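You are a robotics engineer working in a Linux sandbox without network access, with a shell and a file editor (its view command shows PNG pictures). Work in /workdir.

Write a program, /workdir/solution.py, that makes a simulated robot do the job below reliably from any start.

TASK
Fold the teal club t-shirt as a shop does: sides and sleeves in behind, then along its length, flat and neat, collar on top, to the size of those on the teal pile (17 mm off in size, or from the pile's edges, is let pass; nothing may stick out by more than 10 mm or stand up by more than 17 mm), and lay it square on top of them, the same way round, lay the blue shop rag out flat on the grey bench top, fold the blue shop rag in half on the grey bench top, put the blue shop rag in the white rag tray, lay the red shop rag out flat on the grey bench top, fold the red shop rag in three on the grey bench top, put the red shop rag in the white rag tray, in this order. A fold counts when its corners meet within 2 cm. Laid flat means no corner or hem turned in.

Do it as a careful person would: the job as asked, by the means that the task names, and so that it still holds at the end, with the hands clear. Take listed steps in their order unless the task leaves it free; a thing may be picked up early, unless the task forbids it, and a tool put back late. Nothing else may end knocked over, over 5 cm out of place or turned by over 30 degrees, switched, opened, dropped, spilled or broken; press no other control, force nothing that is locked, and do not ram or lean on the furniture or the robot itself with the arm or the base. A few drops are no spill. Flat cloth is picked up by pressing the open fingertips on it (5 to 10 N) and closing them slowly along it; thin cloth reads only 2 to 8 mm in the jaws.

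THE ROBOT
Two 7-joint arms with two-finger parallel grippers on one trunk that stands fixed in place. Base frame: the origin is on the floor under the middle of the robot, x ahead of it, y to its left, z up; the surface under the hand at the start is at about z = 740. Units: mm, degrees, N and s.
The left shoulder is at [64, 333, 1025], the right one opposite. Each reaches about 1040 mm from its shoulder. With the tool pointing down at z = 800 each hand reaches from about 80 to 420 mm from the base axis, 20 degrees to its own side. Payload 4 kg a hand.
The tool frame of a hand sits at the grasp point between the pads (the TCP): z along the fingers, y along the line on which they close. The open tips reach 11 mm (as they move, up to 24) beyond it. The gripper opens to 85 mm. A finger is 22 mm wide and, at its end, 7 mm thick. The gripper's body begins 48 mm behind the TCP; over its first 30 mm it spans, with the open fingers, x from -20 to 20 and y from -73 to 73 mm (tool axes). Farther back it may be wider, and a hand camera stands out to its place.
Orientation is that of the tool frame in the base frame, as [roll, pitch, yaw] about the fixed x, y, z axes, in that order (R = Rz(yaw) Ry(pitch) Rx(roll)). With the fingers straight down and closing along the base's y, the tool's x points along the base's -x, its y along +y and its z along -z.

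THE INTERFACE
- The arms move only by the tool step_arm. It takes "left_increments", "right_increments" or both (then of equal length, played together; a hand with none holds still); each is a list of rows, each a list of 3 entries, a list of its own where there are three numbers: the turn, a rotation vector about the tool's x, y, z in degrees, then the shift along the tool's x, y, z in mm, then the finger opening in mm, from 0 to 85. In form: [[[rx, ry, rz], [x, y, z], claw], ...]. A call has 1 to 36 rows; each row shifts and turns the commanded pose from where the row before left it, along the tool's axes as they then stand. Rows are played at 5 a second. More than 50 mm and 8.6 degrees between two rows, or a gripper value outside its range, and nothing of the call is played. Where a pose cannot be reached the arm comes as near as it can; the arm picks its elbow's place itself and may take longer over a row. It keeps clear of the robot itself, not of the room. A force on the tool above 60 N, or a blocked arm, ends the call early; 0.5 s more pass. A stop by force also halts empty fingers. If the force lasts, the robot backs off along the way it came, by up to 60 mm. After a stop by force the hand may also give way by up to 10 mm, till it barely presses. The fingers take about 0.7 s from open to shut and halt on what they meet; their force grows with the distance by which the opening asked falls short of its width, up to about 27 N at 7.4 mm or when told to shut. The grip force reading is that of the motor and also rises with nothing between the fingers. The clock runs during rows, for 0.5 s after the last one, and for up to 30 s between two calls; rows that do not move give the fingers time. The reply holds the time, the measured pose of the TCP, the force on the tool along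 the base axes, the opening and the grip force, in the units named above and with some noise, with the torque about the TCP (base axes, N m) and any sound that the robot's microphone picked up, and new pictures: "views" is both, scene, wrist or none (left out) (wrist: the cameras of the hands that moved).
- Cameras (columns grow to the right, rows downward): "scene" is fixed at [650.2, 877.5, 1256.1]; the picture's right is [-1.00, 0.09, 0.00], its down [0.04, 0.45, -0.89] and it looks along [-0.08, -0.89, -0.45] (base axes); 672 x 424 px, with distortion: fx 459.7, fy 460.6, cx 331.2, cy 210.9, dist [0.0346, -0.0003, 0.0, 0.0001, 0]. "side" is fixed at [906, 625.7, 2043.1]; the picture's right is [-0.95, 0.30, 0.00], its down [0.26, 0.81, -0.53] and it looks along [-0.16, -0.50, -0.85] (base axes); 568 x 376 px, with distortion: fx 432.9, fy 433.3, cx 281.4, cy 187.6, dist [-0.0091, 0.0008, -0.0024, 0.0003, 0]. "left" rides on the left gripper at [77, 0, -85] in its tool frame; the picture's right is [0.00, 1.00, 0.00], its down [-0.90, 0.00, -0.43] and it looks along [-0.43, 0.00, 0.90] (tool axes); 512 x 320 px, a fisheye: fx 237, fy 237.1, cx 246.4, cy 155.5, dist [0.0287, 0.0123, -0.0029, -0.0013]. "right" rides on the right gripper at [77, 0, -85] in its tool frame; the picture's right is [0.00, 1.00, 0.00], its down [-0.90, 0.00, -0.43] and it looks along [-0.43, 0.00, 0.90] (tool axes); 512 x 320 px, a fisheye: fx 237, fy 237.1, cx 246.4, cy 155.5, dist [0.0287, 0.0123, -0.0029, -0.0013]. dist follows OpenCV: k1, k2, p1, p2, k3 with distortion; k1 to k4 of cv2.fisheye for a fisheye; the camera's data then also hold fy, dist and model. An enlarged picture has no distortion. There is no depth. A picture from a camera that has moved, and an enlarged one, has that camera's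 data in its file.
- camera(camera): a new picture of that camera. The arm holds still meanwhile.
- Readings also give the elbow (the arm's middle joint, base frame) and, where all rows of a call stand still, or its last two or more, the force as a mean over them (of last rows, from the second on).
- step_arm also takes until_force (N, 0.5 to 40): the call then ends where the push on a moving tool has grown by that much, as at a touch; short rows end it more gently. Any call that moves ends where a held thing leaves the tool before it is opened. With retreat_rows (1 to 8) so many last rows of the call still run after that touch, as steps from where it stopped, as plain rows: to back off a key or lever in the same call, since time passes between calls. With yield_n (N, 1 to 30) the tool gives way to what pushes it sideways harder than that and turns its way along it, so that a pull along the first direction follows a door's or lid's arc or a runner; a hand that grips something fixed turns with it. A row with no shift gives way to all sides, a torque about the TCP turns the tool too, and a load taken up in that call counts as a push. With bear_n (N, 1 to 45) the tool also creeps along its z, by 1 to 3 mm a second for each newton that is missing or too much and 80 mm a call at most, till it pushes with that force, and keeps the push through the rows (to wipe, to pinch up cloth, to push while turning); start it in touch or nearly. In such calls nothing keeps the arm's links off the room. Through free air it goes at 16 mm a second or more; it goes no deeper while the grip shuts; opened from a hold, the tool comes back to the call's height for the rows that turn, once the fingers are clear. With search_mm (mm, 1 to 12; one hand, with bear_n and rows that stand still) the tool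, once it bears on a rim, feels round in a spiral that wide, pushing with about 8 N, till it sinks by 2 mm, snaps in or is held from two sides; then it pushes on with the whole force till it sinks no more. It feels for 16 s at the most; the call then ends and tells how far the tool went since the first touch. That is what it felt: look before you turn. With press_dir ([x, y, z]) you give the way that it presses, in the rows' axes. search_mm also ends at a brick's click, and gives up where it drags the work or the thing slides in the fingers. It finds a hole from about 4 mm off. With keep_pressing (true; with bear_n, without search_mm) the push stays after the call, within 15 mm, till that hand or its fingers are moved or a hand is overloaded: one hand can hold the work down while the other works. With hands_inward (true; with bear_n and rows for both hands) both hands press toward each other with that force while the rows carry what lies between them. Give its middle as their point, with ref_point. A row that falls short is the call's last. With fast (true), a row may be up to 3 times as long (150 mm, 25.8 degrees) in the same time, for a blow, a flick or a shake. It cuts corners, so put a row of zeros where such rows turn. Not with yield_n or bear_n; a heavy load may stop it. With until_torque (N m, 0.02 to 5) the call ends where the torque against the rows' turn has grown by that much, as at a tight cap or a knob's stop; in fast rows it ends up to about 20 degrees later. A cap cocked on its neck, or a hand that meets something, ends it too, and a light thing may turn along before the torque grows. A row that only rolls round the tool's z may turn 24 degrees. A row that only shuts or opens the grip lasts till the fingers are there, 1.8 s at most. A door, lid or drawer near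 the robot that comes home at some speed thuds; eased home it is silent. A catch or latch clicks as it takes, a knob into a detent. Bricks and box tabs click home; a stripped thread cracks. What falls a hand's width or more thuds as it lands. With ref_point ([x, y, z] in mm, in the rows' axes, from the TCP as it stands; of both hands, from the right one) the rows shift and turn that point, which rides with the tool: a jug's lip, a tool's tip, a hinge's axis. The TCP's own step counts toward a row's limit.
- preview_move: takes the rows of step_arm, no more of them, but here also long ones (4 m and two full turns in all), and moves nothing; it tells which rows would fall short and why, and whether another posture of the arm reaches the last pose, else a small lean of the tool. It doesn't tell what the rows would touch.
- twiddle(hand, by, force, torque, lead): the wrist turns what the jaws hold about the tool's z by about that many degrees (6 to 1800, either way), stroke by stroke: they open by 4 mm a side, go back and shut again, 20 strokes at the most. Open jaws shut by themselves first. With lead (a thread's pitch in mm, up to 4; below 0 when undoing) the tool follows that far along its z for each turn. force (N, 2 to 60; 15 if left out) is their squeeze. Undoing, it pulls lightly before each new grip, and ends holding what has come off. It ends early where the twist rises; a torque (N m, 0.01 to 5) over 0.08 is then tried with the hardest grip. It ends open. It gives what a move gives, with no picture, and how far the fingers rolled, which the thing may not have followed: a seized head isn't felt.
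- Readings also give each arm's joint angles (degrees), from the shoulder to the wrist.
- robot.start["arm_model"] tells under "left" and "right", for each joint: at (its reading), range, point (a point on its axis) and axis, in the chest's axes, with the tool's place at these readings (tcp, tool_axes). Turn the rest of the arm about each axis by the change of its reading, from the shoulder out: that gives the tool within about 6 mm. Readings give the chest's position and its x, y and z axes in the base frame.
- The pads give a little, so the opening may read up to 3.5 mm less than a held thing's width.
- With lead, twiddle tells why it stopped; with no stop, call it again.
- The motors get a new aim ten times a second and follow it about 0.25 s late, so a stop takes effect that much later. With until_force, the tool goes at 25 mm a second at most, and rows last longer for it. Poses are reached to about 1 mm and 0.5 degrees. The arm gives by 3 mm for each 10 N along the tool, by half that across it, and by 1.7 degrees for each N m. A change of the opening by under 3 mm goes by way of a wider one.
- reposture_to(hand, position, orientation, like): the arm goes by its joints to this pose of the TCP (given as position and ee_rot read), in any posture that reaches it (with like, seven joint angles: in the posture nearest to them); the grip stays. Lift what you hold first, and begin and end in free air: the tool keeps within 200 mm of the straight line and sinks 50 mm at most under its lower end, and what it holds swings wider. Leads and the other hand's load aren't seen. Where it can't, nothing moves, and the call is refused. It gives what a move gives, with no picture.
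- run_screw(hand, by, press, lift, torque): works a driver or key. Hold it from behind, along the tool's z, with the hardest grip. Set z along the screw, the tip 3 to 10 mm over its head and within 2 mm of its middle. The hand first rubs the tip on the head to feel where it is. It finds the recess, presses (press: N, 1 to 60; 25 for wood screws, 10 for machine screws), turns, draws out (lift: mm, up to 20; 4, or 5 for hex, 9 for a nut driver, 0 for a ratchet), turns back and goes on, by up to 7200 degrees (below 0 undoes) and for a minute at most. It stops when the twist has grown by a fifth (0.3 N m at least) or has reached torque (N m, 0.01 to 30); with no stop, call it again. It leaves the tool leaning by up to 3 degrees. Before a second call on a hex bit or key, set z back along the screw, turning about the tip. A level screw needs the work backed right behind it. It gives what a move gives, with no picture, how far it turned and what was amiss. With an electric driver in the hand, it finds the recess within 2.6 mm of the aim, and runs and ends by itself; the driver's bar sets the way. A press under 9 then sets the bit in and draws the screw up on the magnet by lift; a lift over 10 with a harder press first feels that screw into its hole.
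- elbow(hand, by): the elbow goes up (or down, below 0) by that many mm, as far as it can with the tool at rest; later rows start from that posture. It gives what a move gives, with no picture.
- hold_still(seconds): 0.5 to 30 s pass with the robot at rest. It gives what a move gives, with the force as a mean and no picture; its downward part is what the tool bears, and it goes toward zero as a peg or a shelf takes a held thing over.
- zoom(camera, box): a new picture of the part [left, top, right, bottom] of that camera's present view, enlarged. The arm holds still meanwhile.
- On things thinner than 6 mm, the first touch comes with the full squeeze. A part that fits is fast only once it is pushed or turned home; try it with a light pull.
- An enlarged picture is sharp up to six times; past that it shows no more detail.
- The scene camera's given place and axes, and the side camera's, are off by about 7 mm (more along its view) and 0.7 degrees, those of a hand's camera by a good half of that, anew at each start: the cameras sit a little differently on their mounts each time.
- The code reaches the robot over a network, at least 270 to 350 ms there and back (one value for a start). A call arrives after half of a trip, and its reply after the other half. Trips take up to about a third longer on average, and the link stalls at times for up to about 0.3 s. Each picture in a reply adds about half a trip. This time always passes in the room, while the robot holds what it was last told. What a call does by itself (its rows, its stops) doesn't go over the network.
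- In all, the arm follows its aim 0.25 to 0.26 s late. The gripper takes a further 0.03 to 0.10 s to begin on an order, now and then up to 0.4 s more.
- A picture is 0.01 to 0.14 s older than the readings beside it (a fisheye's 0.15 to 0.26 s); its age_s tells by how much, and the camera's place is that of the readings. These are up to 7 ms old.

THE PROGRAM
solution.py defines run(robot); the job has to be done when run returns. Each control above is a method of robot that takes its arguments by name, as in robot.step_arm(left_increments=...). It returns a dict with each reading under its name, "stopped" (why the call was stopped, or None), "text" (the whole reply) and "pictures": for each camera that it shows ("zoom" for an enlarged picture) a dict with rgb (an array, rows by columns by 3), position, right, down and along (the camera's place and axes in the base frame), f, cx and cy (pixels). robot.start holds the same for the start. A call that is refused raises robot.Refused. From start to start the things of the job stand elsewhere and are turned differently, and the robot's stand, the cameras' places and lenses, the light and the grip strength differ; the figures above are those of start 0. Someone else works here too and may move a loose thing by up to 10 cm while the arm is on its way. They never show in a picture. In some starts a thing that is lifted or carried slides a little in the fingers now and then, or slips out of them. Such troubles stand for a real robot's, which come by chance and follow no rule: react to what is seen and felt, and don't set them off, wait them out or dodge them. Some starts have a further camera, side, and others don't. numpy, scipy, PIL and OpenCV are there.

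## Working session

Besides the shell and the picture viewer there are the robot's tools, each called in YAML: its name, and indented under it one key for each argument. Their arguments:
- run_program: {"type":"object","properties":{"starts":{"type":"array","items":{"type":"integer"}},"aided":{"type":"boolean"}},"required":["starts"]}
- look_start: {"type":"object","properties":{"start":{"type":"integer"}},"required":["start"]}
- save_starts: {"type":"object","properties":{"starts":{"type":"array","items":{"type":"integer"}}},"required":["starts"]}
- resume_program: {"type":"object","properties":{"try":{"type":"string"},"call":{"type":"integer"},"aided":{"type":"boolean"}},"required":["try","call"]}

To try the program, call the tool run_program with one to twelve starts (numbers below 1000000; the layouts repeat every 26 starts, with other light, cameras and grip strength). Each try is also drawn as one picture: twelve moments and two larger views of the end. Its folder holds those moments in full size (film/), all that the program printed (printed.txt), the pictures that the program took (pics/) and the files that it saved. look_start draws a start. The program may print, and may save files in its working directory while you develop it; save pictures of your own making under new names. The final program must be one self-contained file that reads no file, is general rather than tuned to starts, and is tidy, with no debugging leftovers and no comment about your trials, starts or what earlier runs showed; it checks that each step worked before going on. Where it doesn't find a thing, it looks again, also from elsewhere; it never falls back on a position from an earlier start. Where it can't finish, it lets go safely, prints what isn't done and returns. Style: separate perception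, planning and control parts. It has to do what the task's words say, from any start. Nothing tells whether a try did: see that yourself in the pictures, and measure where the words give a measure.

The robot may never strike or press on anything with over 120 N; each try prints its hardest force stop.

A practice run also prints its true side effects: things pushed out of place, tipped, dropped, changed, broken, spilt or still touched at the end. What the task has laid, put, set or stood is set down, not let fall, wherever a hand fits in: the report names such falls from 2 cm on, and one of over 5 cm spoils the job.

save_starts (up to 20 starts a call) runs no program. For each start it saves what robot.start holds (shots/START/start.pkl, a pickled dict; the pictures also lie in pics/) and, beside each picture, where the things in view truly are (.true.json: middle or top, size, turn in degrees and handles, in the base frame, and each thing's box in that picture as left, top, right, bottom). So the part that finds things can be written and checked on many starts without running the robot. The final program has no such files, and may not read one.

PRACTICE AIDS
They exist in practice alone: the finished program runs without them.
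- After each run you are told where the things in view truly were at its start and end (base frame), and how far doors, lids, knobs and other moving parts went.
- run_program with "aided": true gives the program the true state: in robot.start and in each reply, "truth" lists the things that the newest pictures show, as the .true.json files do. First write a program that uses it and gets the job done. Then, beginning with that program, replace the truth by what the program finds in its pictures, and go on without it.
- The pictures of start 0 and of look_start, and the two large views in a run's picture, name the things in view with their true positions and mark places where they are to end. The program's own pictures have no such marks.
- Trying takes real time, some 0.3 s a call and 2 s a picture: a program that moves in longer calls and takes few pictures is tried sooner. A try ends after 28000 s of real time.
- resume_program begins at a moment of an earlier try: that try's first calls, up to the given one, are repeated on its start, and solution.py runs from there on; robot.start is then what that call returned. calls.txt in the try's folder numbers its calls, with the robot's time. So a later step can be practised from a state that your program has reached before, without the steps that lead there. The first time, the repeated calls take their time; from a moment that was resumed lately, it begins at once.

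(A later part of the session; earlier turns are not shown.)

```bash
cd /workdir; cat src/k_job.py
```

```text
def farthest_tips(shape, place, count=4):
    """The outline's tips that lie farthest from a place, well apart from each other."""
    tips = []
    for point in shape.rim[np.argsort(-np.linalg.norm(shape.rim - place, axis=1))]:
        if len(tips) < count and all(length(point - tip) > 70 for tip in tips):
            tips.append(point)
    return tips


def two_ends(shape):
    first = farthest_tips(shape, shape.centre, 1)[0]
    second = farthest_tips(shape, first, 1)[0]
    return farthest_tips(shape, second, 1)[0], second


def third_tip(shape, a, b):
    """The point of the outline that lies farthest from the line through two others."""
    return shape.rim[np.abs((shape.rim - a) @ left_of(unit(b - a))).argmax()]


def tip_grip(shape, tip, opening=44, **options):
    return Grip.across(tip, shape.outward(tip), opening, opening - 9, play=45, **options)


def top_grips(room, spot):
    """Grips that take the top layer of a cloth, away from its edges."""
    return [Grip(spot, direction(angle), 46, 23, play=45, floor=room.floor_at(spot)) for angle in (0, 90)]


def is_free(shape, lie, point):
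    """Whether a point of the pattern's outline shows where it should, clear of the other layer."""
    return lie.clearance(point) > 12 and abs(shape.inside(lie.at(point))) < 28


def as_planned(place, outward, reach):
    """Stands in for Shape.edge where a move is only thought through."""
    return place


def shoulder(across):
    half = np.array(SHIRT_HALF[3:6], float)
    return np.array([np.interp(abs(across), half[:, 1], half[:, 0]), across])


def side_folds(edge, lie, side, crease, outward):
    """The ways to fold one side of the shirt, with its sleeve, in over the line through crease."""
    grips = [Grip.across(edge(lie.spread((down, side * across)), outward, 50), outward, V['sw'], V['sd'], play=25, slide=V['sslide'], least=V['sleast'])
             for down, across in ((V['cuff'], 231), (V['hemd'], 157))]
    goals = [grip.edge - 2 * ((grip.edge - crease) @ outward + more) * outward for grip, more in zip(grips, (V['bulge'], V['bulge'] + V['taper']))]
    return (Move(grips, fold_stops(grips, goals, BENCH + V['sfloor'], lean), -outward, V['swipe'], opening=V['sopen'], rise=V['srise']) for lean in (V['slean'], 12))


def hem_folds(edge, strip):
    """The ways to fold the hem of the strip, whose axis points to the collar, up toward the collar."""
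    crease = strip.at(strip.size[0] / 2 - V['L'], 0)
    grips = [Grip.across(edge(strip.at(-strip.size[0] / 2, across), -strip.axis, 30), -strip.axis, V['mw'], V['md'], play=25, slide=V['mslide'])
             for across in (V['hemw'], -V['hemw'])]
    goals = [grip.edge + 2 * ((crease - grip.edge) @ strip.axis - V['hbulge']) * strip.axis for grip in grips]
    return (Move(grips, fold_stops(grips, goals, BENCH + V['hfloor'], lean), strip.axis, V['mwipe']) for lean in (30, 12, 0))


def fold_grips(edge, packet):
    """Grips on the fold that the packet's axis points to."""
    return [Grip.across(edge(packet.at(packet.size[0] / 2, across), packet.axis, 25), packet.axis, V['pw'], V['pd'], play=20, slide=V['pslide'], dip=V['pdip'])
            for across in (V['ps'], -V['ps'])]


def pile_transfers(edge, packet, pile):
    """The ways to lift the packet by its fold and lay it on the pile, turned over."""
    grips, goal = fold_grips(edge, packet), Box(pile.at(V['pback'], 0), -pile.axis, packet.size)
    for lean in sorted({V['tlean'], V['tlean'] / 2, 0}, reverse=True):
        yield Move(grips, transfer_stops(grips, packet, goal, PILE_TOP + V['pfloor'], True, lean), goal.axis, V['pwipe'], result=goal, opening=30)


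class ShirtWork:
    """Lays the shirt flat, face down; folds it; and turns it over onto the pile."""

    HOME = np.array([520.0, 20.0])
    DETOUR = 500.0

    def __init__(self, worker):
        self.worker, self.eyes, self.room = worker, worker.eyes, worker.room
        self.cloth, self.name = "teal", CLOTHS["teal"]
        self.lies, self.limit = [], math.inf

    def clear_pile(self):
        """Takes any rag that lies on the pile or against it out of the way."""
        for cloth in ("blue", "red"):
            for _ in range(4):
                shape = self.room.cloths.get(cloth)
                if shape and self.room.pile.distance(shape.rim).min() > 45:
                    break
                shape = self.eyes.look(cloth)
                grips = [tip_grip(shape, tip) for tip in farthest_tips(shape, self.room.pile.centre)
                         if self.room.pile.distance(tip) > 45]
                expected = None
                try:
                    expected, _ = self.worker.draw_out(cloth, shape, grips + top_grips(self.room, shape.middle), 330,
                                                       np.array([800.0, self.room.left - 200]), range(0, 360, 30))
                except Trouble as trouble:
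                    hook('trouble', trouble)
                    self.worker.fingers.put_down()
                self.eyes.look(cloth, expected)

    def cost(self, moves):
        """What the first of these moves that the arms allow would cost them; infinite if there is none."""
        return next((holds[0].cost + 60 * rank for rank, holds in enumerate(map(self.worker.holds, moves)) if holds), math.inf)

    def effort(self, lie):
        """What it would cost the arms to fold the shirt from where it lies flat, and to put it away."""
        down, half, total = direction(lie.angle), V['W'] / 2, 0.0
        folds = [side_folds(as_planned, lie, side, lie.at((0, side * half)), side * left_of(down)) for side in (1, -1)]
        for moves in folds + [hem_folds(as_planned, Box(lie.at((SHIRT_LENGTH / 2, 0)), -down, (SHIRT_LENGTH, 2 * half)))]:
            total += self.cost(moves)
            if total == math.inf:
                return total
        packet = Box(lie.at((V['L'] / 2, 0)), down, (V['L'], 2 * half))
        return total + min(self.cost(pile_transfers(as_planned, packet, self.room.pile)), self.DETOUR)

    def good_lies(self):
        """The lies of the flat shirt from which all of the folding can be done; the easiest first."""
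        def bother(places, bearing):
            middles, hems = (places + direction(bearing) * SHIRT_LENGTH * share for share in (0.5, 1))
            return (0.3 * np.linalg.norm(middles - self.HOME, axis=1) + np.maximum(hems[:, 0] - 780, 0)
                    + 0.3 * abs(wrap(bearing, 180)) + 0.3 * abs(wrap(bearing - heading(self.room.pile.axis))))

        found = []
        for bearings in (range(-75, 76, 15), range(135, 226, 15)):
            placings = self.room.placings("teal", cover_points((SHIRT - (5, 0)) * (1, 1.06)), bearings, bother)
            for origin, angle, cost in itertools.islice(placings, 12):
                lie = Lie(SHIRT, *origin, angle)
                found.append((cost + self.effort(lie), lie))
                if sum(cost < self.DETOUR for cost, _ in found) >= 5:
                    break
            if sum(cost < self.DETOUR for cost, _ in found) >= 2:
                break
        hook('lies', *['%.0f:%d,%d,%d' % (cost, *lie.origin, lie.angle) for cost, lie in found])
        found.sort(key=lambda entry: entry[0])
        self.limit = found[0][0] + 130
        return [lie for cost, lie in found if cost < self.limit]

    def flatten(self, expected=None, done=()):
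        done = list(done)
        self.lies = self.lies or self.good_lies()
        for count in range(V['moves']):
            shape = self.eyes.look("teal", expected)
            flat, creased = shape.fit(SHIRT)
            lie = creased if creased.score > flat.score + 0.035 else flat
            hook('fit', shape, lie, flat, creased)
            hook('gaps', shape.inside(flat.spread(SHIRT[[2, 5, 6, 9, 10, 13, 14, 17]])))
            if flat.score > V['sflat'] - 0.01 * (count > 10) and not shape.printed:
                if self.effort(flat) < self.limit + 20 * count:
                    return shape, flat
                self.lies.sort(key=lambda good: length(good.origin - flat.origin) < 50 and abs(wrap(good.angle - flat.angle)) < 15)
            try:
                expected, move = self.open(shape, lie, done)
            except Trouble as trouble:
                hook('trouble', trouble)
                self.worker.fingers.put_down()
                expected, move = None, ("slip", None)
            done.append(move)
        raise Trouble("the t-shirt does not come to lie flat")

    def lays(self, shape, lie):
        """The ways to lay the shirt out by its shoulders or by the corners of its hem, as arguments of lay_out."""
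        shoulders, hems = [shoulder(V['U']), shoulder(-V['U'])], [SHIRT[9], SHIRT[10]]
        for kind, pair, ahead in (("shoulders", shoulders, -1), ("hem", hems, 1)):
            if all(is_free(shape, lie, p) for p in pair) and lie.over(pair[0]) == lie.over(pair[1]):
                face_up = shape.printed == (lie.over(pair[0]) == lie.over((150, 0)))
                ways = [lie.way(p, (ahead, (0.45 if ahead < 0 else 1) * np.sign(p[1]))) for p in pair]
                edges = [(shape.edge if ahead < 0 else shape.tip)(lie.at(p), way, 35) for p, way in zip(pair, ways)]
                line, bearing = pair[0][0] - 20 * ahead, 90 - 90 * ahead
                yield kind, dict(grips=[Grip.across(edge, way, V['lw'], V['ld']) for edge, way in zip(edges, ways)],
                                 footprint=(SHIRT * (1, 1.08) - (line, 0)) * ahead, home=self.HOME,
                                 wanted=bearing + (self.lies[0].angle if self.lies else 0),
                                 lead=lie.way(pair[0], (ahead, 0)) * (-1 if face_up else 1), span=2 * pair[0][1] - 20,
                                 targets=[(good.at((line, 0)), good.angle + bearing) for good in self.lies])

    def open(self, shape, lie, done):
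        """One move toward having the shirt flat, face down and in a good lie.

        done holds the moves so far: their kind and the place held.
        """
        worker, kinds = self.worker, [move[0] for move in done]
        misled = shape.area < 100000 and len(kinds) > 1 and set(kinds[-2:]) <= {"shoulders", "hem"}
        lays = list(self.lays(shape, lie)) if lie.score > 0.84 and not misled else []
        lays += [(kind, dict(lay, targets=None)) for kind, lay in lays]
        for kind, lay in sorted(lays, key=lambda entry: kinds[-1:] == [entry[0]]):
            if kinds[-2:] != [kind] * 2:
                with contextlib.suppress(NoWay):
                    hook('kind', kind)
                    return worker.lay_out("teal", shape, **lay), (kind, None)
        ends, drawn = two_ends(shape), kinds[-1:] == ["draw"]
        third = third_tip(shape, *ends)
        if drawn and (length(ends[0] - ends[1]) > 465 or kinds[-2:] == ["draw"] * 2):
            with contextlib.suppress(NoWay):
                hook('kind', 'ends')
                return worker.lay_out("teal", shape, [tip_grip(shape, tip, V['ew']) for tip in ends],
                                      np.array([(0.0, 265), (0, -265), (-300, -150), (-300, 150)]), self.HOME, most=580), ("ends", None)
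        if not drawn and shape.area > 60000 and kinds[-2:] != ["third"] * 2:
            for end in sorted(ends, key=lambda end: -length(end - third)):
                with contextlib.suppress(NoWay):
                    hook('kind', 'third')
                    return worker.lay_out("teal", shape, [tip_grip(shape, tip, V['ew']) for tip in (third, end)],
                                          np.array([(0.0, 230), (0, -230), (-390, -160), (-390, 160)]), self.HOME, most=560), ("third", None)
        tips = farthest_tips(shape, done[-1][1] if drawn else shape.centre)
        if not drawn and shape.area > 60000:
            tips.insert(0, third)
        if not done and V['clear']:
            tips = [corner.tip for corner in shape.corners() if corner.flaw < 20] + tips
        hook('kind', 'draw')
        return self.draw(shape, [tip_grip(shape, tip, V['dw'], least=0.6) for tip in tips] + top_grips(self.room, shape.middle))

    def draw(self, shape, grips):
        expected, place = self.worker.draw_out("teal", shape, grips, 520, self.HOME + (60, 0), (90, 270, 75, 105, 255, 285))
        return expected, ("draw", place)

    def fold(self, shape, lie):
        """Folds the flat shirt; gives its shape and its box, whose axis points away from the collar."""
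        worker, out = self.worker, left_of(direction(lie.angle))
        worker.move("fold the first side", side_folds(shape.edge, lie, 1, lie.at((0, V['W'] / 2 + V['first'])), out))
        shape = self.eyes.look("teal")
        crease = np.array([shape.edge(lie.at((down, V['W'] / 2 - 10)), out, 50) for down in np.linspace(70, 400, 12)])
        hook('crease', (crease - lie.origin) @ out)
        down = rotated(unit(crease[6:10].mean(0) - crease[:4].mean(0)), math.degrees(V['taper'] / 280))
        moved = shape.refit(SHIRT, [*lie.origin, lie.angle, heading(out), V['W'] / 2])
        hook('fit', shape, moved, lie, moved)
        if moved.score > 0.92 and abs(wrap(moved.angle - lie.angle)) < 15:
            hook('moved', (moved.origin - lie.origin) @ out, moved.angle - lie.angle)
            lie = moved
        worker.move("fold the second side", side_folds(shape.edge, lie, -1, crease[:5].mean(0) - left_of(down) * V['W2'], -left_of(down)))
        shape = self.eyes.look("teal", z=BENCH + 6)
        strip = shape.box(-down).reaching(shape.rim)
        hook('box', strip)
        if V['pat1']:
            worker.pat([strip.at(strip.size[0] / 2 - down, across * way) for down, way in ((90, 1), (120, -1), (150, 1))
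                        for across in (-45, -15, 15, 45)], BENCH)
            shape = self.eyes.look("teal", z=BENCH + 6)
            strip = shape.box(strip.axis).reaching(shape.rim)
        worker.move("fold the hem up", hem_folds(shape.edge, strip))
        return self.look_at_packet(Box(strip.at((strip.size[0] - V['L']) / 2, 0), -strip.axis, (V['L'], V['W'])))

    def turns(self, shape, packet):
        """Moves that put the packet down elsewhere on the bench; first those to where it can go on the pile from."""
        grips, pile = fold_grips(shape.edge, packet), self.room.pile

        def bother(places, bearing):
            return (0.4 * np.linalg.norm(places - self.HOME, axis=1) + abs(wrap(bearing - heading(pile.axis)))
                    + 3 * max(abs(wrap(bearing - heading(packet.axis))) - 90, 0))

        footprint = cover_points(Box((0, 0), (1, 0), packet.size + 60).outline())
        goals = [Box(place, direction(bearing), packet.size) for place, bearing, _ in
                 itertools.islice(self.room.placings("teal", footprint, range(0, 360, 15), bother), 8)]
        handy = (goal for goal in goals if self.cost(pile_transfers(as_planned, goal, pile)) < math.inf)
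        for goal in itertools.chain(handy, goals):
            yield Move(grips, transfer_stops(grips, packet, goal, BENCH + 4), goal.axis, 20, result=goal, opening=30)

    def put_away(self, shape, packet):
        pile = self.eyes.pile()
        for _ in range(3):
            if self.cost(pile_transfers(shape.edge, packet, pile)) < math.inf:
                break
            goal = self.worker.move("turn the t-shirt", self.turns(shape, packet))
            shape, packet = self.look_at_packet(goal)
        self.worker.move("put the t-shirt on the pile", pile_transfers(shape.edge, packet, pile))
        return self.look_at_pile()

    def look_at_pile(self):
        pile = self.room.pile
        shape = self.eyes.look("teal", pile.outline(10), z=PILE_TOP + 12, with_pile=True)
        local = pile.local(shape.rim)
        hook('box', Box(pile.at(*(local.max(0) + local.min(0)) / 2), pile.axis, np.ptp(local, axis=0)), local.min(0), local.max(0), pile.centre, heading(pile.axis))
        return shape

    def look_at_packet(self, expected):
        """The packet's shape and its box, whose axis points to its fold."""
        shape = self.eyes.look("teal", expected.outline(), z=BENCH + 10)
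        box = shape.box(-expected.axis).reaching(shape.rim)
        hook('box', box)
        return shape, Box(box.centre, -box.axis, box.size)
```

```bash
cd /workdir; cat src/l_rags.py; cat exp/e21.py; cat exp/e20.py
```

```text
def showing_hems(shape):
    """The pairs of square corners that are the two ends of one hem; the clearest first."""
    found = []
    for a, b in itertools.combinations(shape.corners(), 2):
        line, span = unit(b.tip - a.tip), length(b.tip - a.tip)
        out = left_of(line) * np.sign(left_of(line) @ a.outward)
        askew = max(abs(wrap(heading(a.outward) - heading(out - line))), abs(wrap(heading(b.outward) - heading(out + line))))
        if RAG_SIDE - 40 < span < RAG_SIDE + 16 and askew < 24 and max(a.flaw, b.flaw) < 24:
            found.append((a.flaw + b.flaw + 0.5 * askew + 0.4 * abs(span - RAG_SIDE) + 0.1 * abs(wrap(heading(out), 180)), a, b, out))
    return [entry[1:] for entry in sorted(found, key=lambda entry: entry[0])]


def corner_grip(shape, corner, out):
    """A grip near a square corner, on the side that faces out."""
    toward = min(corner.ways, key=lambda way: abs(way @ out))
    return Grip.across(shape.edge(corner.tip + V['sc'] * toward, out, 15), out, V['hw'], V['hd'], play=20)


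def hem_grip(shape, corner, side, distance):
    """A grip on one of a corner's sides."""
    way = corner.ways[side]
    out = left_of(way) * np.sign(left_of(way) @ corner.outward)
    return Grip.across(shape.edge(corner.tip + distance * way, out, 20), out, V['hw'], V['hd'], play=30)


def spread_corners(shape):
    """The flaw, place and direction of each corner of a rag that shows at about its full size, else nothing."""
    box = shape.box((1, 0))
    if shape.area < 0.92 * RAG_SIDE ** 2 or np.abs(box.size - RAG_SIDE).max() > 20:
        return []
    ways = [unit(place - box.centre) for place in box.outline()]
    tips = [shape.tip(place, way, 40) for place, way in zip(box.outline(), ways)]
    flaws = [25 * max(shape.bluntness(tip) - 1.15, 0) - shape.inside(place) for tip, place in zip(tips, box.outline())]
    hook('flaws', box.size, np.array(flaws))
    return list(zip(flaws, tips, ways))


def lies_flat(shape, corners, leeway):
    """Whether the rag shows at its full size, with four sharp corners."""
    return (shape.area > V['farea'] - 200 * leeway and shape.box((1, 0)).size.min() > RAG_SIDE - 8 - leeway / 2
            and max(flaw for flaw, _, _ in corners) < 13.5 + leeway)


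class RagWork:
    """Lays a rag flat, folds it and puts it in the tray."""

    HOME = np.array([530.0, 20.0])
    SPREAD = RAG - (RAG_SIDE / 2 - 20, 0)

    def __init__(self, worker, cloth, layers):
        self.worker, self.eyes, self.room = worker, worker.eyes, worker.room
        self.cloth, self.layers, self.name = cloth, layers, CLOTHS[cloth]

    def flatten(self, expected=None, done=()):
        done, smoothed = list(done), 0
        for count in range(V['moves']):
            shape = self.eyes.look(self.cloth, expected)
            hook('corners', shape)
            corners = spread_corners(shape)
            curled = [corner[1:] for corner in corners if smoothed < 2 and corner[0] > (V['iron'], 13.5)[smoothed]]
            if corners and not curled and lies_flat(shape, corners, max(count - V['easy'], 0)):
                hook('flat', True)
                return shape
            try:
                for tip, way in curled:
                    self.worker.smooth(tip, way, rub=smoothed > 0)
                smoothed = smoothed + 1 if curled else 0
                if not curled:
                    expected, move = self.open(shape, done)
                    done.append(move)
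            except Trouble as trouble:
                hook('trouble', trouble)
                self.worker.fingers.put_down()
                expected = None
                done.append(("slip", None))
        raise Trouble(f"the {self.name} does not come to lie flat")

    def open(self, shape, done):
        """One move toward having the rag flat; done holds the moves so far: their kind and the place held."""
        worker, kinds = self.worker, [move[0] for move in done]
        stuck = kinds[-1:] == ["hem"] and shape.area < 45000 or kinds[-3:] == ["hem"] * 3 and shape.area < 66000
        for a, b, out in [] if stuck else showing_hems(shape)[:2]:
            with contextlib.suppress(NoWay):
                hook('kind', 'hem', V['var'])
                return worker.lay_out(self.cloth, shape, [corner_grip(shape, c, out) for c in (a, b)], self.SPREAD, self.HOME, out, unroll=True), ("hem", None)
        sides = [(corner, side) for corner in shape.corners() if corner.flaw < 14 for side in (0, 1)]
        sides.sort(key=lambda entry: 3 * entry[0].flaw - entry[0].runs[entry[1]])
        for corner, side in sides[:3] if shape.area > 45000 and (shape.area > 66000 or kinds[-2:] != ["part"] * 2) else []:
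            if corner.runs[side] > 146 + V['sc']:
                far = hem_grip(shape, corner, side, min(corner.runs[side] - 16, 264 - V['sc']))
                with contextlib.suppress(NoWay):
                    hook('kind', 'part', V['var'])
                    return worker.lay_out(self.cloth, shape, [corner_grip(shape, corner, far.outward), far], self.SPREAD, self.HOME, far.outward, unroll=True), ("part", None)
        for corner, side in sides[:4] if kinds[-1:] != ["slant"] else []:
            tip = farthest_tips(shape, corner.tip, 1)[0]
            if corner.runs[side] > 80 and length(tip - corner.tip) > 300:
                grips = [hem_grip(shape, corner, side, min(corner.runs[side] - 20, V['offd'])), tip_grip(shape, tip)]
                with contextlib.suppress(NoWay):
                    hook('kind', 'slant', corner.runs[side])
                    return worker.lay_out(self.cloth, shape, grips, np.array([(15.0, 170), (15, -170), (-90, -200), (-230, 0), (-90, 200)]), self.HOME), ("slant", None)
        held = done[-1][1] if kinds[-1:] == ["draw"] else None
        tips = farthest_tips(shape, shape.centre if held is None else held)
        if held is None:
            tips = [corner.tip for corner in shape.corners() if corner.flaw < 10 and min(corner.runs) < 180] + tips
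        hook('kind', 'draw')
        return self.draw(shape, [tip_grip(shape, tip) for tip in tips] + top_grips(self.room, shape.middle))

    def draw(self, shape, grips):
        expected, place = self.worker.draw_out(self.cloth, shape, grips, 370, self.HOME, (90, 270, 75, 105, 255, 285, 60, 120, 240, 300))
        return expected, ("draw", place)

    def unfold(self, shape, box):
        """Lays the folded rag out again by its top layer."""
        spots = [box.at(32 - box.size[0] / 2, across) for across in (105, -105)]
        if shape.inside(np.array(spots)).min() > 15:
            grips = [Grip(spot, -box.axis, 40, 30, play=25, floor=self.room.floor_at(spot)) for spot in spots]
            with contextlib.suppress(NoWay):
                hook('kind', 'unfold')
                return self.worker.lay_out(self.cloth, shape, grips, self.SPREAD, self.HOME, unroll=True), ("unfold", None)
        return self.draw(shape, top_grips(self.room, shape.middle))

    def ways_to_fold(self, shape):
        space = self.room.space(self.cloth)
        for hint in V['hints']:
            box = shape.box(hint)
            sides = left_of(box.axis), -left_of(box.axis)
            along = box.size[0] * (0.5 - 1 / self.layers)
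            spots = [shape.edge(box.at(along, 0) + side * box.size[1] / 2, side, 25) - V['rin'] * side for side in sides]
            if self.layers == 2:
                grips = [Grip(spot, box.axis, V['rw'], V['rw'] / 2, play=10) for spot in spots]
                stops = halving_stops(grips, -box.axis, RAG_SIDE / 2 - grips[0].spare)
            else:
                grips = [Grip(spot, box.axis, V['rw'], V['rw'] / 2, play=10, slide=V['zslide']) for spot in spots]
                run = box.size[0] * 2 / 3 - V['zb'] - (1 - V['zslide']) * grips[0].spare
                stops = fold_stops(grips, [spot - run * box.axis for spot in spots], BENCH + V['zf'], V['flean'])
            if space(stops[-1].places - 30 * box.axis).min() > 5:
                yield Move(grips, stops, -box.axis, V['rwipe'], result=-box.axis, rise=V['rrise'])

    def fold(self, shape):
        """Folds the flat rag; gives its shape and its box, whose axis points to the fold that was held."""
        way = self.worker.move(f"fold the {self.name}", self.ways_to_fold(shape))
        shape = self.eyes.look(self.cloth, z=BENCH + 5)
        box = shape.box(way)
        hook('box', box)
        return shape, box

    def ways_to_tray(self, shape, box, tray):
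        how, sign = V['how'], -1 if V['how'] == 'far' else 1
        box = Box(box.centre, sign * box.axis, box.size)
        floor = TRAY_FLOOR + V['rfloor'] * (self.layers == 3) if tray is self.room.tray else BENCH
        for across, back in ((V['cs'], V['back']), (68, V['back']), (V['cs'], V['back'] + 12), (68, V['back'] + 12)):
            for way in sorted((left_of(tray.axis), -left_of(tray.axis)), key=lambda way: -way @ box.axis):
                goal = Box(tray.centre - back * way, way, box.size)
                result = Box(goal.centre, sign * way, box.size)
                if how == 'ends':
                    outs = left_of(box.axis), -left_of(box.axis)
                    grips = [Grip.across(shape.edge(box.at(V['coff'], 0) + out * box.size[1] / 2, out, 25), out, V['cw'], V['cd'], play=10, dip=V['dip'], slide=V['cslide'], stack=V['stack']) for out in outs]
                    yield Move(grips, level_stops(grips, box, goal, floor), [left_of(way), -left_of(way)], V['cforth'], V['cunroll'], result=result, opening=V['copen'], rise=V['crise'])
                elif V['cin']:
                    outs = [unit(side * left_of(box.axis) + V['cdiag'] * box.axis) for side in (1, -1)]
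                    along = np.mean([(shape.edge(box.at(box.size[0] / 2, across), box.axis, 25) - box.centre) @ box.axis for across in (-100, 100)]) - V['cin']
                    grips = [Grip.across(shape.edge(box.at(along, side * box.size[1] / 2), out, 25), out, V['cw'], V['cd'], play=10, dip=V['dip'], slide=V['cslide'], stack=V['stack'])
                             for side, out in zip((1, -1), outs)]
                    for grip in grips:
                        grip.spare = V['cd'] + V['cslack']
                    yield Move(grips, transfer_stops(grips, box, goal, floor, lean=V['clean']), [rotated(out, heading(way) - heading(box.axis)) for out in outs],
                               V['cforth'], V['cunroll'], result, opening=V['copen'], rise=V['crise'])
                else:
                    grips = [Grip.across(shape.edge(box.at(box.size[0] / 2, side * across), box.axis, 25), box.axis, V['cw'], V['cd'], play=15,
                                         dip=V['dip'], slide=V['cslide'], stack=V['stack']) for side in (1, -1)]
                    yield Move(grips, transfer_stops(grips, box, goal, floor, lean=V['clean']), way, V['cforth'], V['cunroll'], result, opening=V['copen'], rise=V['crise'])

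    def put_away(self, shape, box, tray=None):
        goal = self.worker.move(f"put the {self.name} in the tray", self.ways_to_tray(shape, box, tray or self.eyes.tray()))
        shape = self.eyes.look(self.cloth, goal.outline(), z=BENCH + 5 if tray else TRAY_FLOOR + 4)
        box = shape.box(goal.axis)
        hook('box', box)
        return shape, box
def main(J,start):
    J.eyes.survey();R=D['R']
    k=[0,1,2,3,5,7,8,9,11,14,15,19].index(start) if start is not None else 0
    try:
        ShirtWork(J).clear_pile();sh=J.eyes.look('teal')
        J.draw_out('teal',sh,[tip_grip(sh,t) for t in farthest_tips(sh,sh.centre)],400,np.array([900.,30.]),(90,270));J.eyes.look('teal',np.array([[750,-200],[950,200],[750,200.]]))
    except Trouble as e: log('TROUBLE',e);J.fingers.put_down()
    n=2 if k%12 in(0,3,5,8,10) else 3;c=('blue','red')[k%2]
    HF=[dict(rdrag=70,rlow=4,rwipe=20,rrise=1),dict(rdrag=35,rlow=8,rwipe=16,rrise=4),dict(rdrag=70,rlow=8,rwipe=16,rrise=4,rw=34)]
    ZF=[dict(zslide=0,zb=0),dict(zslide=0,zb=4,rw=34,zf=8,rwipe=16,rrise=4),dict(zslide=0.5,zb=4,rw=36,zf=8)]
    HT=[dict(how='near'),dict(how='near',cslide=-1,dip=4),dict(how='near',cw=30,cd=18,cunroll=False,cforth=14,clean=25,copen=22,crise=3),dict(how='near',cs=110,cunroll=False,cforth=14,clean=25,copen=22,crise=3)]
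    ZT=[dict(how='near',dip=5),dict(how='far',dip=5,cd=28,cw=40),dict(how='ends',cslide=-1,dip=4,cunroll=True),dict(how='near',cslide=-1,dip=6,cd=28,cw=42),dict(how='far',cslide=-1,dip=6,cd=28,cw=42)]
    F,T=(HF,HT) if n==2 else (ZF,ZT)
    W=RagWork(J,c,n);V.update(moves=12,easy=4);base=dict(V);exp,done=None,[];a=b=k
    class Late(Exception): pass
    def late(*x):
        if R.t>900: raise Late
    V['corners_']=None;op=W.open
    def opened(*x): late();return op(*x)
    W.open=opened
    try:
      while R.t<880:
        V.update(base)
        try:
            shape=W.flatten(exp,done)
            a+=1;V.update(F[a%len(F)]);log('VAR F%d.%d'%(n,a%len(F)));shape,box=W.fold(shape);W0=272/n
            for i in range(2):
                if abs(box.size[0]-W0)>16 or abs(box.size[1]-274)>16 or abs(shape.area/(272*W0)-1)>0.15 or R.t>950: break
                V.update(base);b+=1;V.update(T[b%len(T)]);log('VAR T%d.%d.%d'%(n,b%len(T),i))
                if R.t>800: W.put_away(shape,box);return
                shape,box=W.put_away(shape,box,Box(W.HOME+(-30,0),left_of(rotated(box.axis,20*(-1)**b)),TRAY_SIZE))
            if R.t>820: return
            V.update(base);exp,m=W.unfold(shape,box);done=[m]
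        except Trouble as e:
            log('TROUBLE',e);J.fingers.put_down();exp,done=None,[]
    except Late: pass
def main(J,start):
    J.eyes.survey();R=D['R']
    k=[0,1,2,3,5,7,8,9,11,14,15,19].index(start) if start is not None else 0
    V.update(clear=k%2==1,dw=(38,36,38)[k%3])
    SIDES=[dict(sfloor=2,swipe=20),dict(sfloor=8,swipe=22,srise=4),dict(sfloor=6,swipe=0,sopen=30),dict(sfloor=5,swipe=10,sopen=34,sw=34,sd=24,sslide=1,slean=40)]
    HEMS=[dict(hfloor=8,mwipe=20,mslide=0),dict(hfloor=14,mwipe=24,mslide=1),dict(hfloor=12,mwipe=8,mslide=1,mw=44,md=34)]
    PILES=[dict(pw=44,pd=34,pslide=0,pdip=0,tlean=25,pfloor=6,pwipe=30),dict(pw=42,pd=28,pslide=1,pdip=4,tlean=25,pfloor=8,pwipe=15),dict(pw=42,pd=28,pslide=1,pdip=4,tlean=0,pfloor=6,pwipe=25),dict(pw=46,pd=34,pslide=1,pdip=4,tlean=35,pfloor=10,pwipe=0)]
    S=ShirtWork(J);S.clear_pile();base=dict(V);exp,done=None,[]
    for i in range(4):
        V.update(base);a,b,c=(k+i*2+i//2)%4,(k+i)%3,(k//3+i)%4
        V.update(SIDES[a]);V.update(HEMS[b]);V.update(PILES[c]);V['pat1']=(k//4+i)%2==0
        log('VAR side%d hem%d pile%d pat%d clear%d dw%d'%(a,b,c,V['pat1'],V['clear'],V['dw']))
        try:
            shape,lie=S.flatten(exp,done)
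            shape,box=S.fold(shape,lie);shape=S.put_away(shape,box);P=J.room.pile
            J.pat([P.at(*p) for p in((-92,-62),(-92,62),(-62,62),(-62,-62),(0,-40),(0,0),(0,40),(60,60),(60,0),(60,-60))],PILE_TOP+3)
            shape=S.look_at_pile()
            if R.t>440: return
            hook('kind','off');exp,m=S.draw(shape,top_grips(J.room,P.at(55,-45)));done=[m]
        except Trouble as e:
            log('TROUBLE',e);J.fingers.put_down();exp,done=None,[]
            if R.t>440: return
```

```bash
cd /workdir; cat src/g_plan.py
```

```text
# ======================================================================================
# Planning
# ======================================================================================

class Room:
    """What the arms and the cloths have to keep clear of."""

    NEAR, FAR, STAND_TOP = 200.0, 990.0, 900.0

    def __init__(self):
        self.right, self.left = -490.0, 500.0
        self.pile = self.tray = None
        self.cloths = {}

    def arm_gap(self, balls):
        """How far rows of balls keep from the walls, the robot's stand, the bench and what stands on it."""
        x, y, z = np.moveaxis(balls, -1, 0)
        under = z - BALL_RADII * (np.arange(len(BALL_RADII)) < len(BALL_RADII) - 1)
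        gaps = [y - BALL_RADII - self.right - 12, self.FAR - x - BALL_RADII, under[..., :-1] - BENCH - 4,
                np.maximum(x - self.NEAR + 15, z - self.STAND_TOP) - BALL_RADII]
        if self.pile:
            gaps.append(np.maximum(self.pile.distance(balls[..., :2]) - BALL_RADII - 12, under - PILE_TOP - 3))
        if self.tray:
            off_rim = np.abs((np.abs(self.tray.local(balls[..., :2])) - self.tray.size / 2 + 2).max(-1))
            gaps.append(np.maximum(off_rim - BALL_RADII, under - TRAY_RIM - 6))
        return min(gap.min() for gap in gaps)

    def finger_gap(self, spots, floor):
        """How far fingertips at these places keep from the tray's rim and from the sides of the pile."""
        off_rim = np.abs((np.abs(self.tray.local(spots)) - self.tray.size / 2 + 2).max(-1)).min() - 2
        return math.inf if floor >= PILE_TOP else min(off_rim, self.pile.distance(spots).min() - 6)

    def floor_at(self, place):
        """The height of what lies under a place."""
        if self.pile.distance(place) == 0:
            return PILE_TOP
        return TRAY_FLOOR if self.tray.distance(place) == 0 else BENCH

    def space(self, cloth):
        """A function that tells how far places lie from the bench's edges and from the other things."""
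        grid = Grid((100, -760), (1100, 860), 8.0)
        places = grid.places()
        x, y = np.moveaxis(places, -1, 0)
        free = (x > self.NEAR) & (x < self.FAR) & (y > self.right) & (y < self.left)
        for box in (self.pile, self.tray):
            free &= box.distance(places) > 0
        for other, shape in self.cloths.items():
            if other != cloth:
                free &= shape.inside(places) < 0
        field = grid.cell * (ndimage.distance_transform_edt(free) - ndimage.distance_transform_edt(~free))
        return lambda spots: grid.read(field, spots)

    def placings(self, cloth, footprint, bearings, bother):
        """Places, bearings and costs for a footprint (points along and across the bearing); the best first.

        bother(places, bearing) adds what else speaks against them.
        """
        space = self.space(cloth)
        places = Grid((220, -500), (900, 700), 20.0).places().reshape(-1, 2)
        found = []
        for bearing in bearings:
            crowding = np.maximum(28 - space(places[:, None] + rotated(footprint, bearing)), 0)
            costs = 4 * crowding.max(1) + 8 * crowding.mean(1) + bother(places, bearing)
            found += [(costs[i], bearing, places[i]) for i in np.argsort(costs)[:40]]
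        given = []
        for cost, bearing, place in sorted(found, key=lambda entry: entry[0]):
            if not any(abs(wrap(bearing - b)) < 20 and length(place - p) < 50 for b, p in given):
                given.append((bearing, place))
                yield place, bearing, cost


class Grip:
    """Where and how to pinch cloth.

    The fingers come down round spot and close along outward, or up to play degrees off it. The hand
    slides meanwhile, so that one finger may stay put. spare is the cloth beyond the pinch, and least
    is what the jaws should read.
    """

    def __init__(self, spot, outward, opening, spare, play=30, slide=0.0, floor=BENCH, dip=0.0, least=1.85, stack=0.0):
        self.stack = stack
        dip = dip or self.tilt(opening)
        self.spot, self.outward, self.least = np.asarray(spot, float), unit(outward), least
        self.opening, self.spare, self.play, self.floor, self.dip = opening, spare, play, floor, dip
        self.slide = -slide * opening / 2 * self.outward
        self.held = self.spot + self.slide
        self.edge = self.held + self.outward * spare

    def tilt(self, opening):
        """The angle at which the outer finger reaches the bench while the inner one stands on the cloth."""
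        return min(math.degrees(math.atan2(self.stack, opening + 7)), 11.0)

    @classmethod
    def across(cls, edge, outward, opening, depth, **options):
        """Rolls an edge up against the outer finger; the inner one comes down so deep within the cloth."""
        grip = cls(edge - unit(outward) * (depth - opening / 2), outward, opening, depth - 4, **options)
        grip.edge = np.asarray(edge, float)
        return grip


class Stop:
    """A moment of a move: where the fingertips are, and by how much the cloth has turned since the pinch."""

    def __init__(self, places, heights, turn=0.0, pace=45.0, lean=(0.0, 0.0)):
        self.places = np.reshape(places, (-1, 2))
        self.heights = np.broadcast_to(heights, len(self.places))
        self.turn, self.pace, self.lean = turn, pace, np.asarray(lean)


class Move:
    """Grips, the stops that they go through, and how they let go.

    At the end the held edges face along ways, and the fingers go on that way by stroke. An edge that
    was turned over is stroked flat; any other is unrolled. result is where the cloth should then lie.
    """

    def __init__(self, grips, stops, ways, stroke, unroll=False, result=None, opening=20.0, rise=1.0):
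        self.grips, self.stops, self.stroke, self.unroll, self.result = grips, stops, stroke, unroll, result
        self.ways = np.broadcast_to(ways, (len(grips), 2))
        self.back = (max(grip.spare for grip in grips) + V['uback']) * unroll
        self.opening, self.rise = self.back + 4 if unroll else opening, rise

    def finger_gap(self, room):
        """How far the fingers keep from the tray and the pile as they let go."""
        first, last = (-self.back, self.stroke + self.opening) if self.unroll else (
            -self.opening / 2, self.stroke + self.opening / 2)
        end = self.stops[-1]
        return min(room.finger_gap(finger_track(place, way, first, last), end.heights[0])
                   for place, way in zip(end.places, self.ways))


def finger_track(place, way, first, last):
    """Points of the patch that fingers cover, from first to last along a way."""
    along, across = np.meshgrid(np.linspace(first - 7, last + 7, 15), (-11, 0, 11))
    return place + along[..., None] * way + across[..., None] * left_of(way)


class Stance:
    """A hand over a grip, turned to a yaw and tilted about the line on which it closes."""

    HOVER = 9.0

    def __init__(self, hand, arm, room, grip, yaw, tilt):
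        self.hand, self.arm, self.room, self.grip, self.known = hand, arm, room, grip, {}
        height = grip.floor + self.HOVER + 11 * abs(math.sin(math.radians(tilt)))
        self.pose = tool_at((*grip.spot, height), yaw, tilt * direction(yaw) - grip.dip * grip.outward, fingertips(grip.opening))

    def posture(self, swivel):
        """The arm's joints and balls, or None if it cannot stand so."""
        if swivel not in self.known:
            joints = self.arm.natural(self.pose, swivel)
            balls = None if joints is None else self.arm.balls(joints)
            self.known[swivel] = (joints, balls) if joints is not None and self.room.arm_gap(balls) > 0 else None
        return self.known[swivel]


class Hold:
    """One hand's way of taking a grip and carrying it through stops; its lean turns with the cloth."""

    def __init__(self, stance, index, stops, lean):
        self.stance, self.index, self.stops, self.lean = stance, index, stops, lean
        self.hand, self.arm, self.grip, self.pinch = stance.hand, stance.arm, stance.grip, stance.pose
        self.traced, self.posture, self.cost = {}, None, 0.0

    def pose(self, stop):
        place, yaw = stop.places[self.index], self.pinch[3] + stop.turn
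        lean = rotated(self.lean, stop.turn) + stop.lean
        pose = self.arm.posed((*place, stop.heights[self.index]), yaw, lean, fingertips())
        return shifted(pose, up=np.abs(tool_axes(pose)[2, :2]) @ (11, 8))

    def way(self):
        return [shifted(self.pinch, self.grip.slide, 12)] + [self.pose(stop) for stop in self.stops]

    def hand_balls(self):
        return np.array([pose[:3] + HAND_BALLS @ tool_axes(pose).T for pose in self.way])

    def balls(self, counts, swivel):
        """The arm's balls along the move, or None if it can't be made."""
        if swivel not in self.traced:
            keys = [self.pinch] + self.way
            poses = [a + (b - a) * k / n for a, b, n in zip(keys, keys[1:], counts) for k in range(1, n + 1)]
            traced = self.arm.trace(self.stance.posture(swivel)[0], poses)
            self.traced[swivel] = traced[1] if traced and self.stance.room.arm_gap(traced[1]) > 0 else None
        return self.traced[swivel]


def hold_choices(hand, arm, room, grips, index, stops):
    """The ways in which a hand may take one of the grips, each with a cost and the elbow's swivel."""
    grip, choices = grips[index], []
    inward = unit(grips[1 - index].held - grip.held) if len(grips) == 2 else np.array([0, -SIDE[hand]])
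    for off in (0, grip.play, -grip.play):
        closing = rotated(grip.outward, off)
        if room.finger_gap(finger_track(grip.spot, closing, -grip.opening / 2, grip.opening / 2), grip.floor) < 7:
            continue
        for yaw, tilt in itertools.product(arm.yaws(grip.spot, heading(closing) - 90), (0, 15, -15, 30, -30, 45, -45)):
            stance = Stance(hand, arm, room, grip, yaw, tilt)
            twist = max(abs(yaw + stop.turn - arm.mid_yaw(stop.places[index])) for stop in stops)
            if twist < 185 and 250 < arm.upright(stance.pose)[4] < arm.upper + arm.fore - 14:
                for lean in (0, 16, 32, 48):
                    hold = Hold(stance, index, stops, lean * inward)
                    cost = 18 * bool(off) + 0.5 * abs(tilt) + 0.5 * lean + 0.25 * max(twist - 90, 0)
                    choices += [(cost + 0.6 * abs(swivel), hold, swivel) for swivel in (0, 45, -45)]
    return sorted(choices, key=lambda choice: choice[0])[:250]


def plan_holds(arms, resting, room, grips, stops, effort=160):
    """The holds with which the hands can take these grips through these stops, or None.

    resting holds the balls of each arm when it is out of the way.
    """
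    tips = [np.array([(*grip.edge, grip.floor) for grip in grips])] * 2
    tips += [np.column_stack([stop.places, stop.heights]) for stop in stops]
    turns = np.abs(np.diff([0, 0] + [stop.turn for stop in stops]))
    counts = [1 + int(max(np.linalg.norm(b - a, axis=1).max() / 70, turn / 20))
              for a, b, turn in zip(tips, tips[1:], turns)]
    teams = []
    for hands in itertools.permutations(HANDS, len(grips)):
        stretch = sum(max(max(length(t[i] - arms[h].shoulder) for t in tips) - 650, 0) for i, h in enumerate(hands))
        crossed = max(max(SIDE[hands[0]] * (t[-1, 1] - t[0, 1]) for t in tips), 0)
        if stretch < 680 and crossed < 130:
            choices = [hold_choices(h, arms[h], room, grips, i, stops) for i, h in enumerate(hands)]
            teams += [(0.1 * stretch + 0.2 * crossed + sum(c[0] for c in team), team) for team in itertools.product(*choices)]

    @functools.cache
    def can_stand(*stances):
        postures = [stance.posture(swivel) for stance, swivel in stances]
        return all(postures) and (len(postures) == 1 or arms_apart(postures[0][1], postures[1][1]) > 0)

    @functools.cache
    def hands_clear(*holds):
        return len(holds) == 1 or arms_apart(holds[0].hand_balls, holds[1].hand_balls) > 0

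    for cost, team in sorted(teams, key=lambda entry: entry[0]):
        holds, balls = [hold for _, hold, _ in team], []
        if (any(hold.traced.get(swivel, True) is None for _, hold, swivel in team)
                or not can_stand(*((hold.stance, swivel) for _, hold, swivel in team)) or not hands_clear(*holds)):
            continue
        for _, hold, swivel in team:
            effort -= 0.01 if swivel in hold.traced else 1
            balls.append(hold.balls(counts, swivel))
            if balls[-1] is None:
                break
        else:
            if arms_apart(balls[0], balls[1] if len(team) == 2 else resting[OTHER[holds[0].hand]]) > 0:
                for _, hold, swivel in team:
                    hold.posture, hold.cost = hold.stance.posture(swivel)[0], cost
                return holds
        if effort < 0:
            break
    return None


def hang_stops(grips, centre, hang, above, turn):
    """Stops that lift held cloth till it hangs free and bring the grips above these places."""
    spots = np.array([grip.held for grip in grips])
    middle, goal = spots.mean(0), above.mean(0)
    start = middle + np.clip(0.6 * (centre - middle), -120, 120)
    start += (np.clip(start, (380, -250), (640, 330)) - start) * 0.6
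    stops = [Stop(spots, grips[0].floor + 45), Stop(spots - middle + start, BENCH + hang + 40)]
    steps = 1 + int(abs(turn) / 40)
    for k in range(1, steps + 1):
        share = k / steps
        apart = rotated(spots - middle, share * turn) * (1 - share) + rotated(above - goal, (share - 1) * turn) * share
        stops.append(Stop(start + (goal - start) * share + apart, BENCH + hang + 40 - 20 * share, share * turn))
    return stops


def lay_stops(ends, bearing, run, turn):
    """Stops that draw hanging cloth out on the bench, toward a bearing, till the grips are at the ends."""
    last = min(70.0, 0.3 * run)
    return [Stop(ends - last * direction(bearing), BENCH + 0.45 * last, turn), Stop(ends, BENCH + 3, turn, pace=25)]


def fold_stops(grips, goals, floor, lean):
    """Stops that turn the held flap over, so that the edge at each grip comes to lie at its goal."""
    held = np.array([grip.edge - grip.outward * grip.spare for grip in grips])
    inward = unit(np.mean(goals, axis=0) - held.mean(0))
    runs = np.array([goal - inward * grip.spare for grip, goal in zip(grips, goals)]) - held
    flaps = np.linalg.norm(runs, axis=1) / 2
    return [Stop(held + along * runs, floor + 3 + up * flaps, pace=25, lean=-share * lean * inward)
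            for along, up, share in V['arc']]


def halving_stops(grips, way, hang):
    """Stops that lift a ridge till both halves of the cloth hang from it, and draw them down, one on the other."""
    held, lean, drag = np.array([grip.held for grip in grips]), -V['rlean'] * way, V['rdrag']
    touch = held + (25 - drag) * way
    return [Stop(held, BENCH + 0.6 * hang, pace=25), Stop(held, BENCH + hang + 20, pace=25),
            Stop(touch - 45 * way, BENCH + hang + 50, pace=25), Stop(touch, BENCH + hang + 20, pace=15),
            Stop(touch + 0.45 * hang * way, BENCH + 0.92 * hang, pace=15),
            Stop(touch + (0.8 * hang + 0.65 * drag) * way, BENCH + 0.3 * hang, pace=15, lean=lean),
            Stop(touch + (hang + drag) * way, BENCH + V['rlow'], pace=15, lean=lean)]


def transfer_stops(grips, packet, goal, floor, flip=False, lean=0.0):
    """Stops that lift a folded cloth by the edge that its box's axis points to, and lay it into the box goal.

    That edge ends up where the axis of goal points to; with flip, the other face comes up.
    """
    turn = wrap(heading(goal.axis) - heading(packet.axis) + 180 * flip)
    held = np.array([grip.edge - grip.outward * grip.spare for grip in grips])
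    middle = held.mean(0)
    ahead = packet.local(middle)[0]
    hang = ahead + packet.size[0] / 2
    high = max(floor, PILE_TOP) + hang + 40
    start, end = middle - 0.8 * hang * packet.axis, goal.at(ahead + goal.size[0] / 2 - packet.size[0] / 2, 0)
    above = end - goal.axis * (hang + V['drag3'])
    stops = [Stop(held - back * hang * packet.axis, grips[0].floor + 10 + up * hang, pace=25)
             for back, up in ((0.15, 0.3), (0.5, 0.72), (0.8, 1.05))]
    for share in np.linspace(0, 1, 2 + int(abs(turn) / 30)):
        stops.append(Stop(start + (above - start) * share + rotated(held - middle, share * turn), high, share * turn, pace=25))
    apart = rotated(held - middle, turn)
    lean = -lean * goal.axis
    stops.append(Stop(above + apart, floor + hang + 14, turn, pace=8, lean=lean))
    stops += [Stop(end + apart - goal.axis * (back * hang + drag * V['drag3']), floor + V['tlow'] + up * hang, turn, pace=15, lean=lean)
              for back, drag, up in ((0.85, 1, 0.9), (0.55, 0.6, 0.66), (0.2, 0.2, 0.3), (0, 0, 0))]
    return stops


def level_stops(grips, packet, goal, floor):
    """Stops that carry a folded cloth level, from its box into the box goal."""
    turn = wrap(heading(goal.axis) - heading(packet.axis))
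    held = np.array([grip.held for grip in grips]) - packet.centre
    hang = packet.size[0] / 2 - packet.local(grips[0].held)[0]
    way = goal.centre + V['cdrag'] * goal.axis - packet.centre
    stops = [Stop(packet.centre + way * share + rotated(held, share * turn), TRAY_RIM + hang + 15, share * turn, pace=18)
             for share in np.linspace(0, 1, 2 + int(abs(turn) / 30))]
    ends = goal.centre + rotated(held, turn)
    return stops + [Stop(ends + back * V['cdrag'] * goal.axis, floor + V['tlow'] + up * hang, turn, pace=10)
                    for back, up in ((1, 1), (0.6, 0.65), (0.25, 0.25), (0, 0))]


def camera_poses(arms, sample, outline):
    """Hands and poses from which a hand's camera sees most of an outline; the best first."""
    middle = (outline.min(0) + outline.max(0)) / 2
    found = []
    for hand, height, ahead, turn in itertools.product(HANDS, (400, 490, 580), (-70, -20, 30, 80), (0, 90)):
        yaw = 180 - turn * SIDE[hand]
        place = np.clip(middle + ahead * direction(yaw + 180), (330, -380), (760, 640))
        pose = arms[hand].posed((*place, BENCH + height), yaw, -10 * direction(yaw), CAMERA_ON_TOOL)
        seen = sample.from_pose(pose).sees(outline, BENCH).mean()
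        found.append((600 * (1 - seen) + 0.12 * height + 0.15 * length(place - middle) + 0.25 * turn
                      + 0.5 * length(pose[4:]) + 0.1 * max(-SIDE[hand] * place[1], -60), hand, pose))
    return [(hand, pose) for _, hand, pose in sorted(found, key=lambda entry: entry[0])]
```

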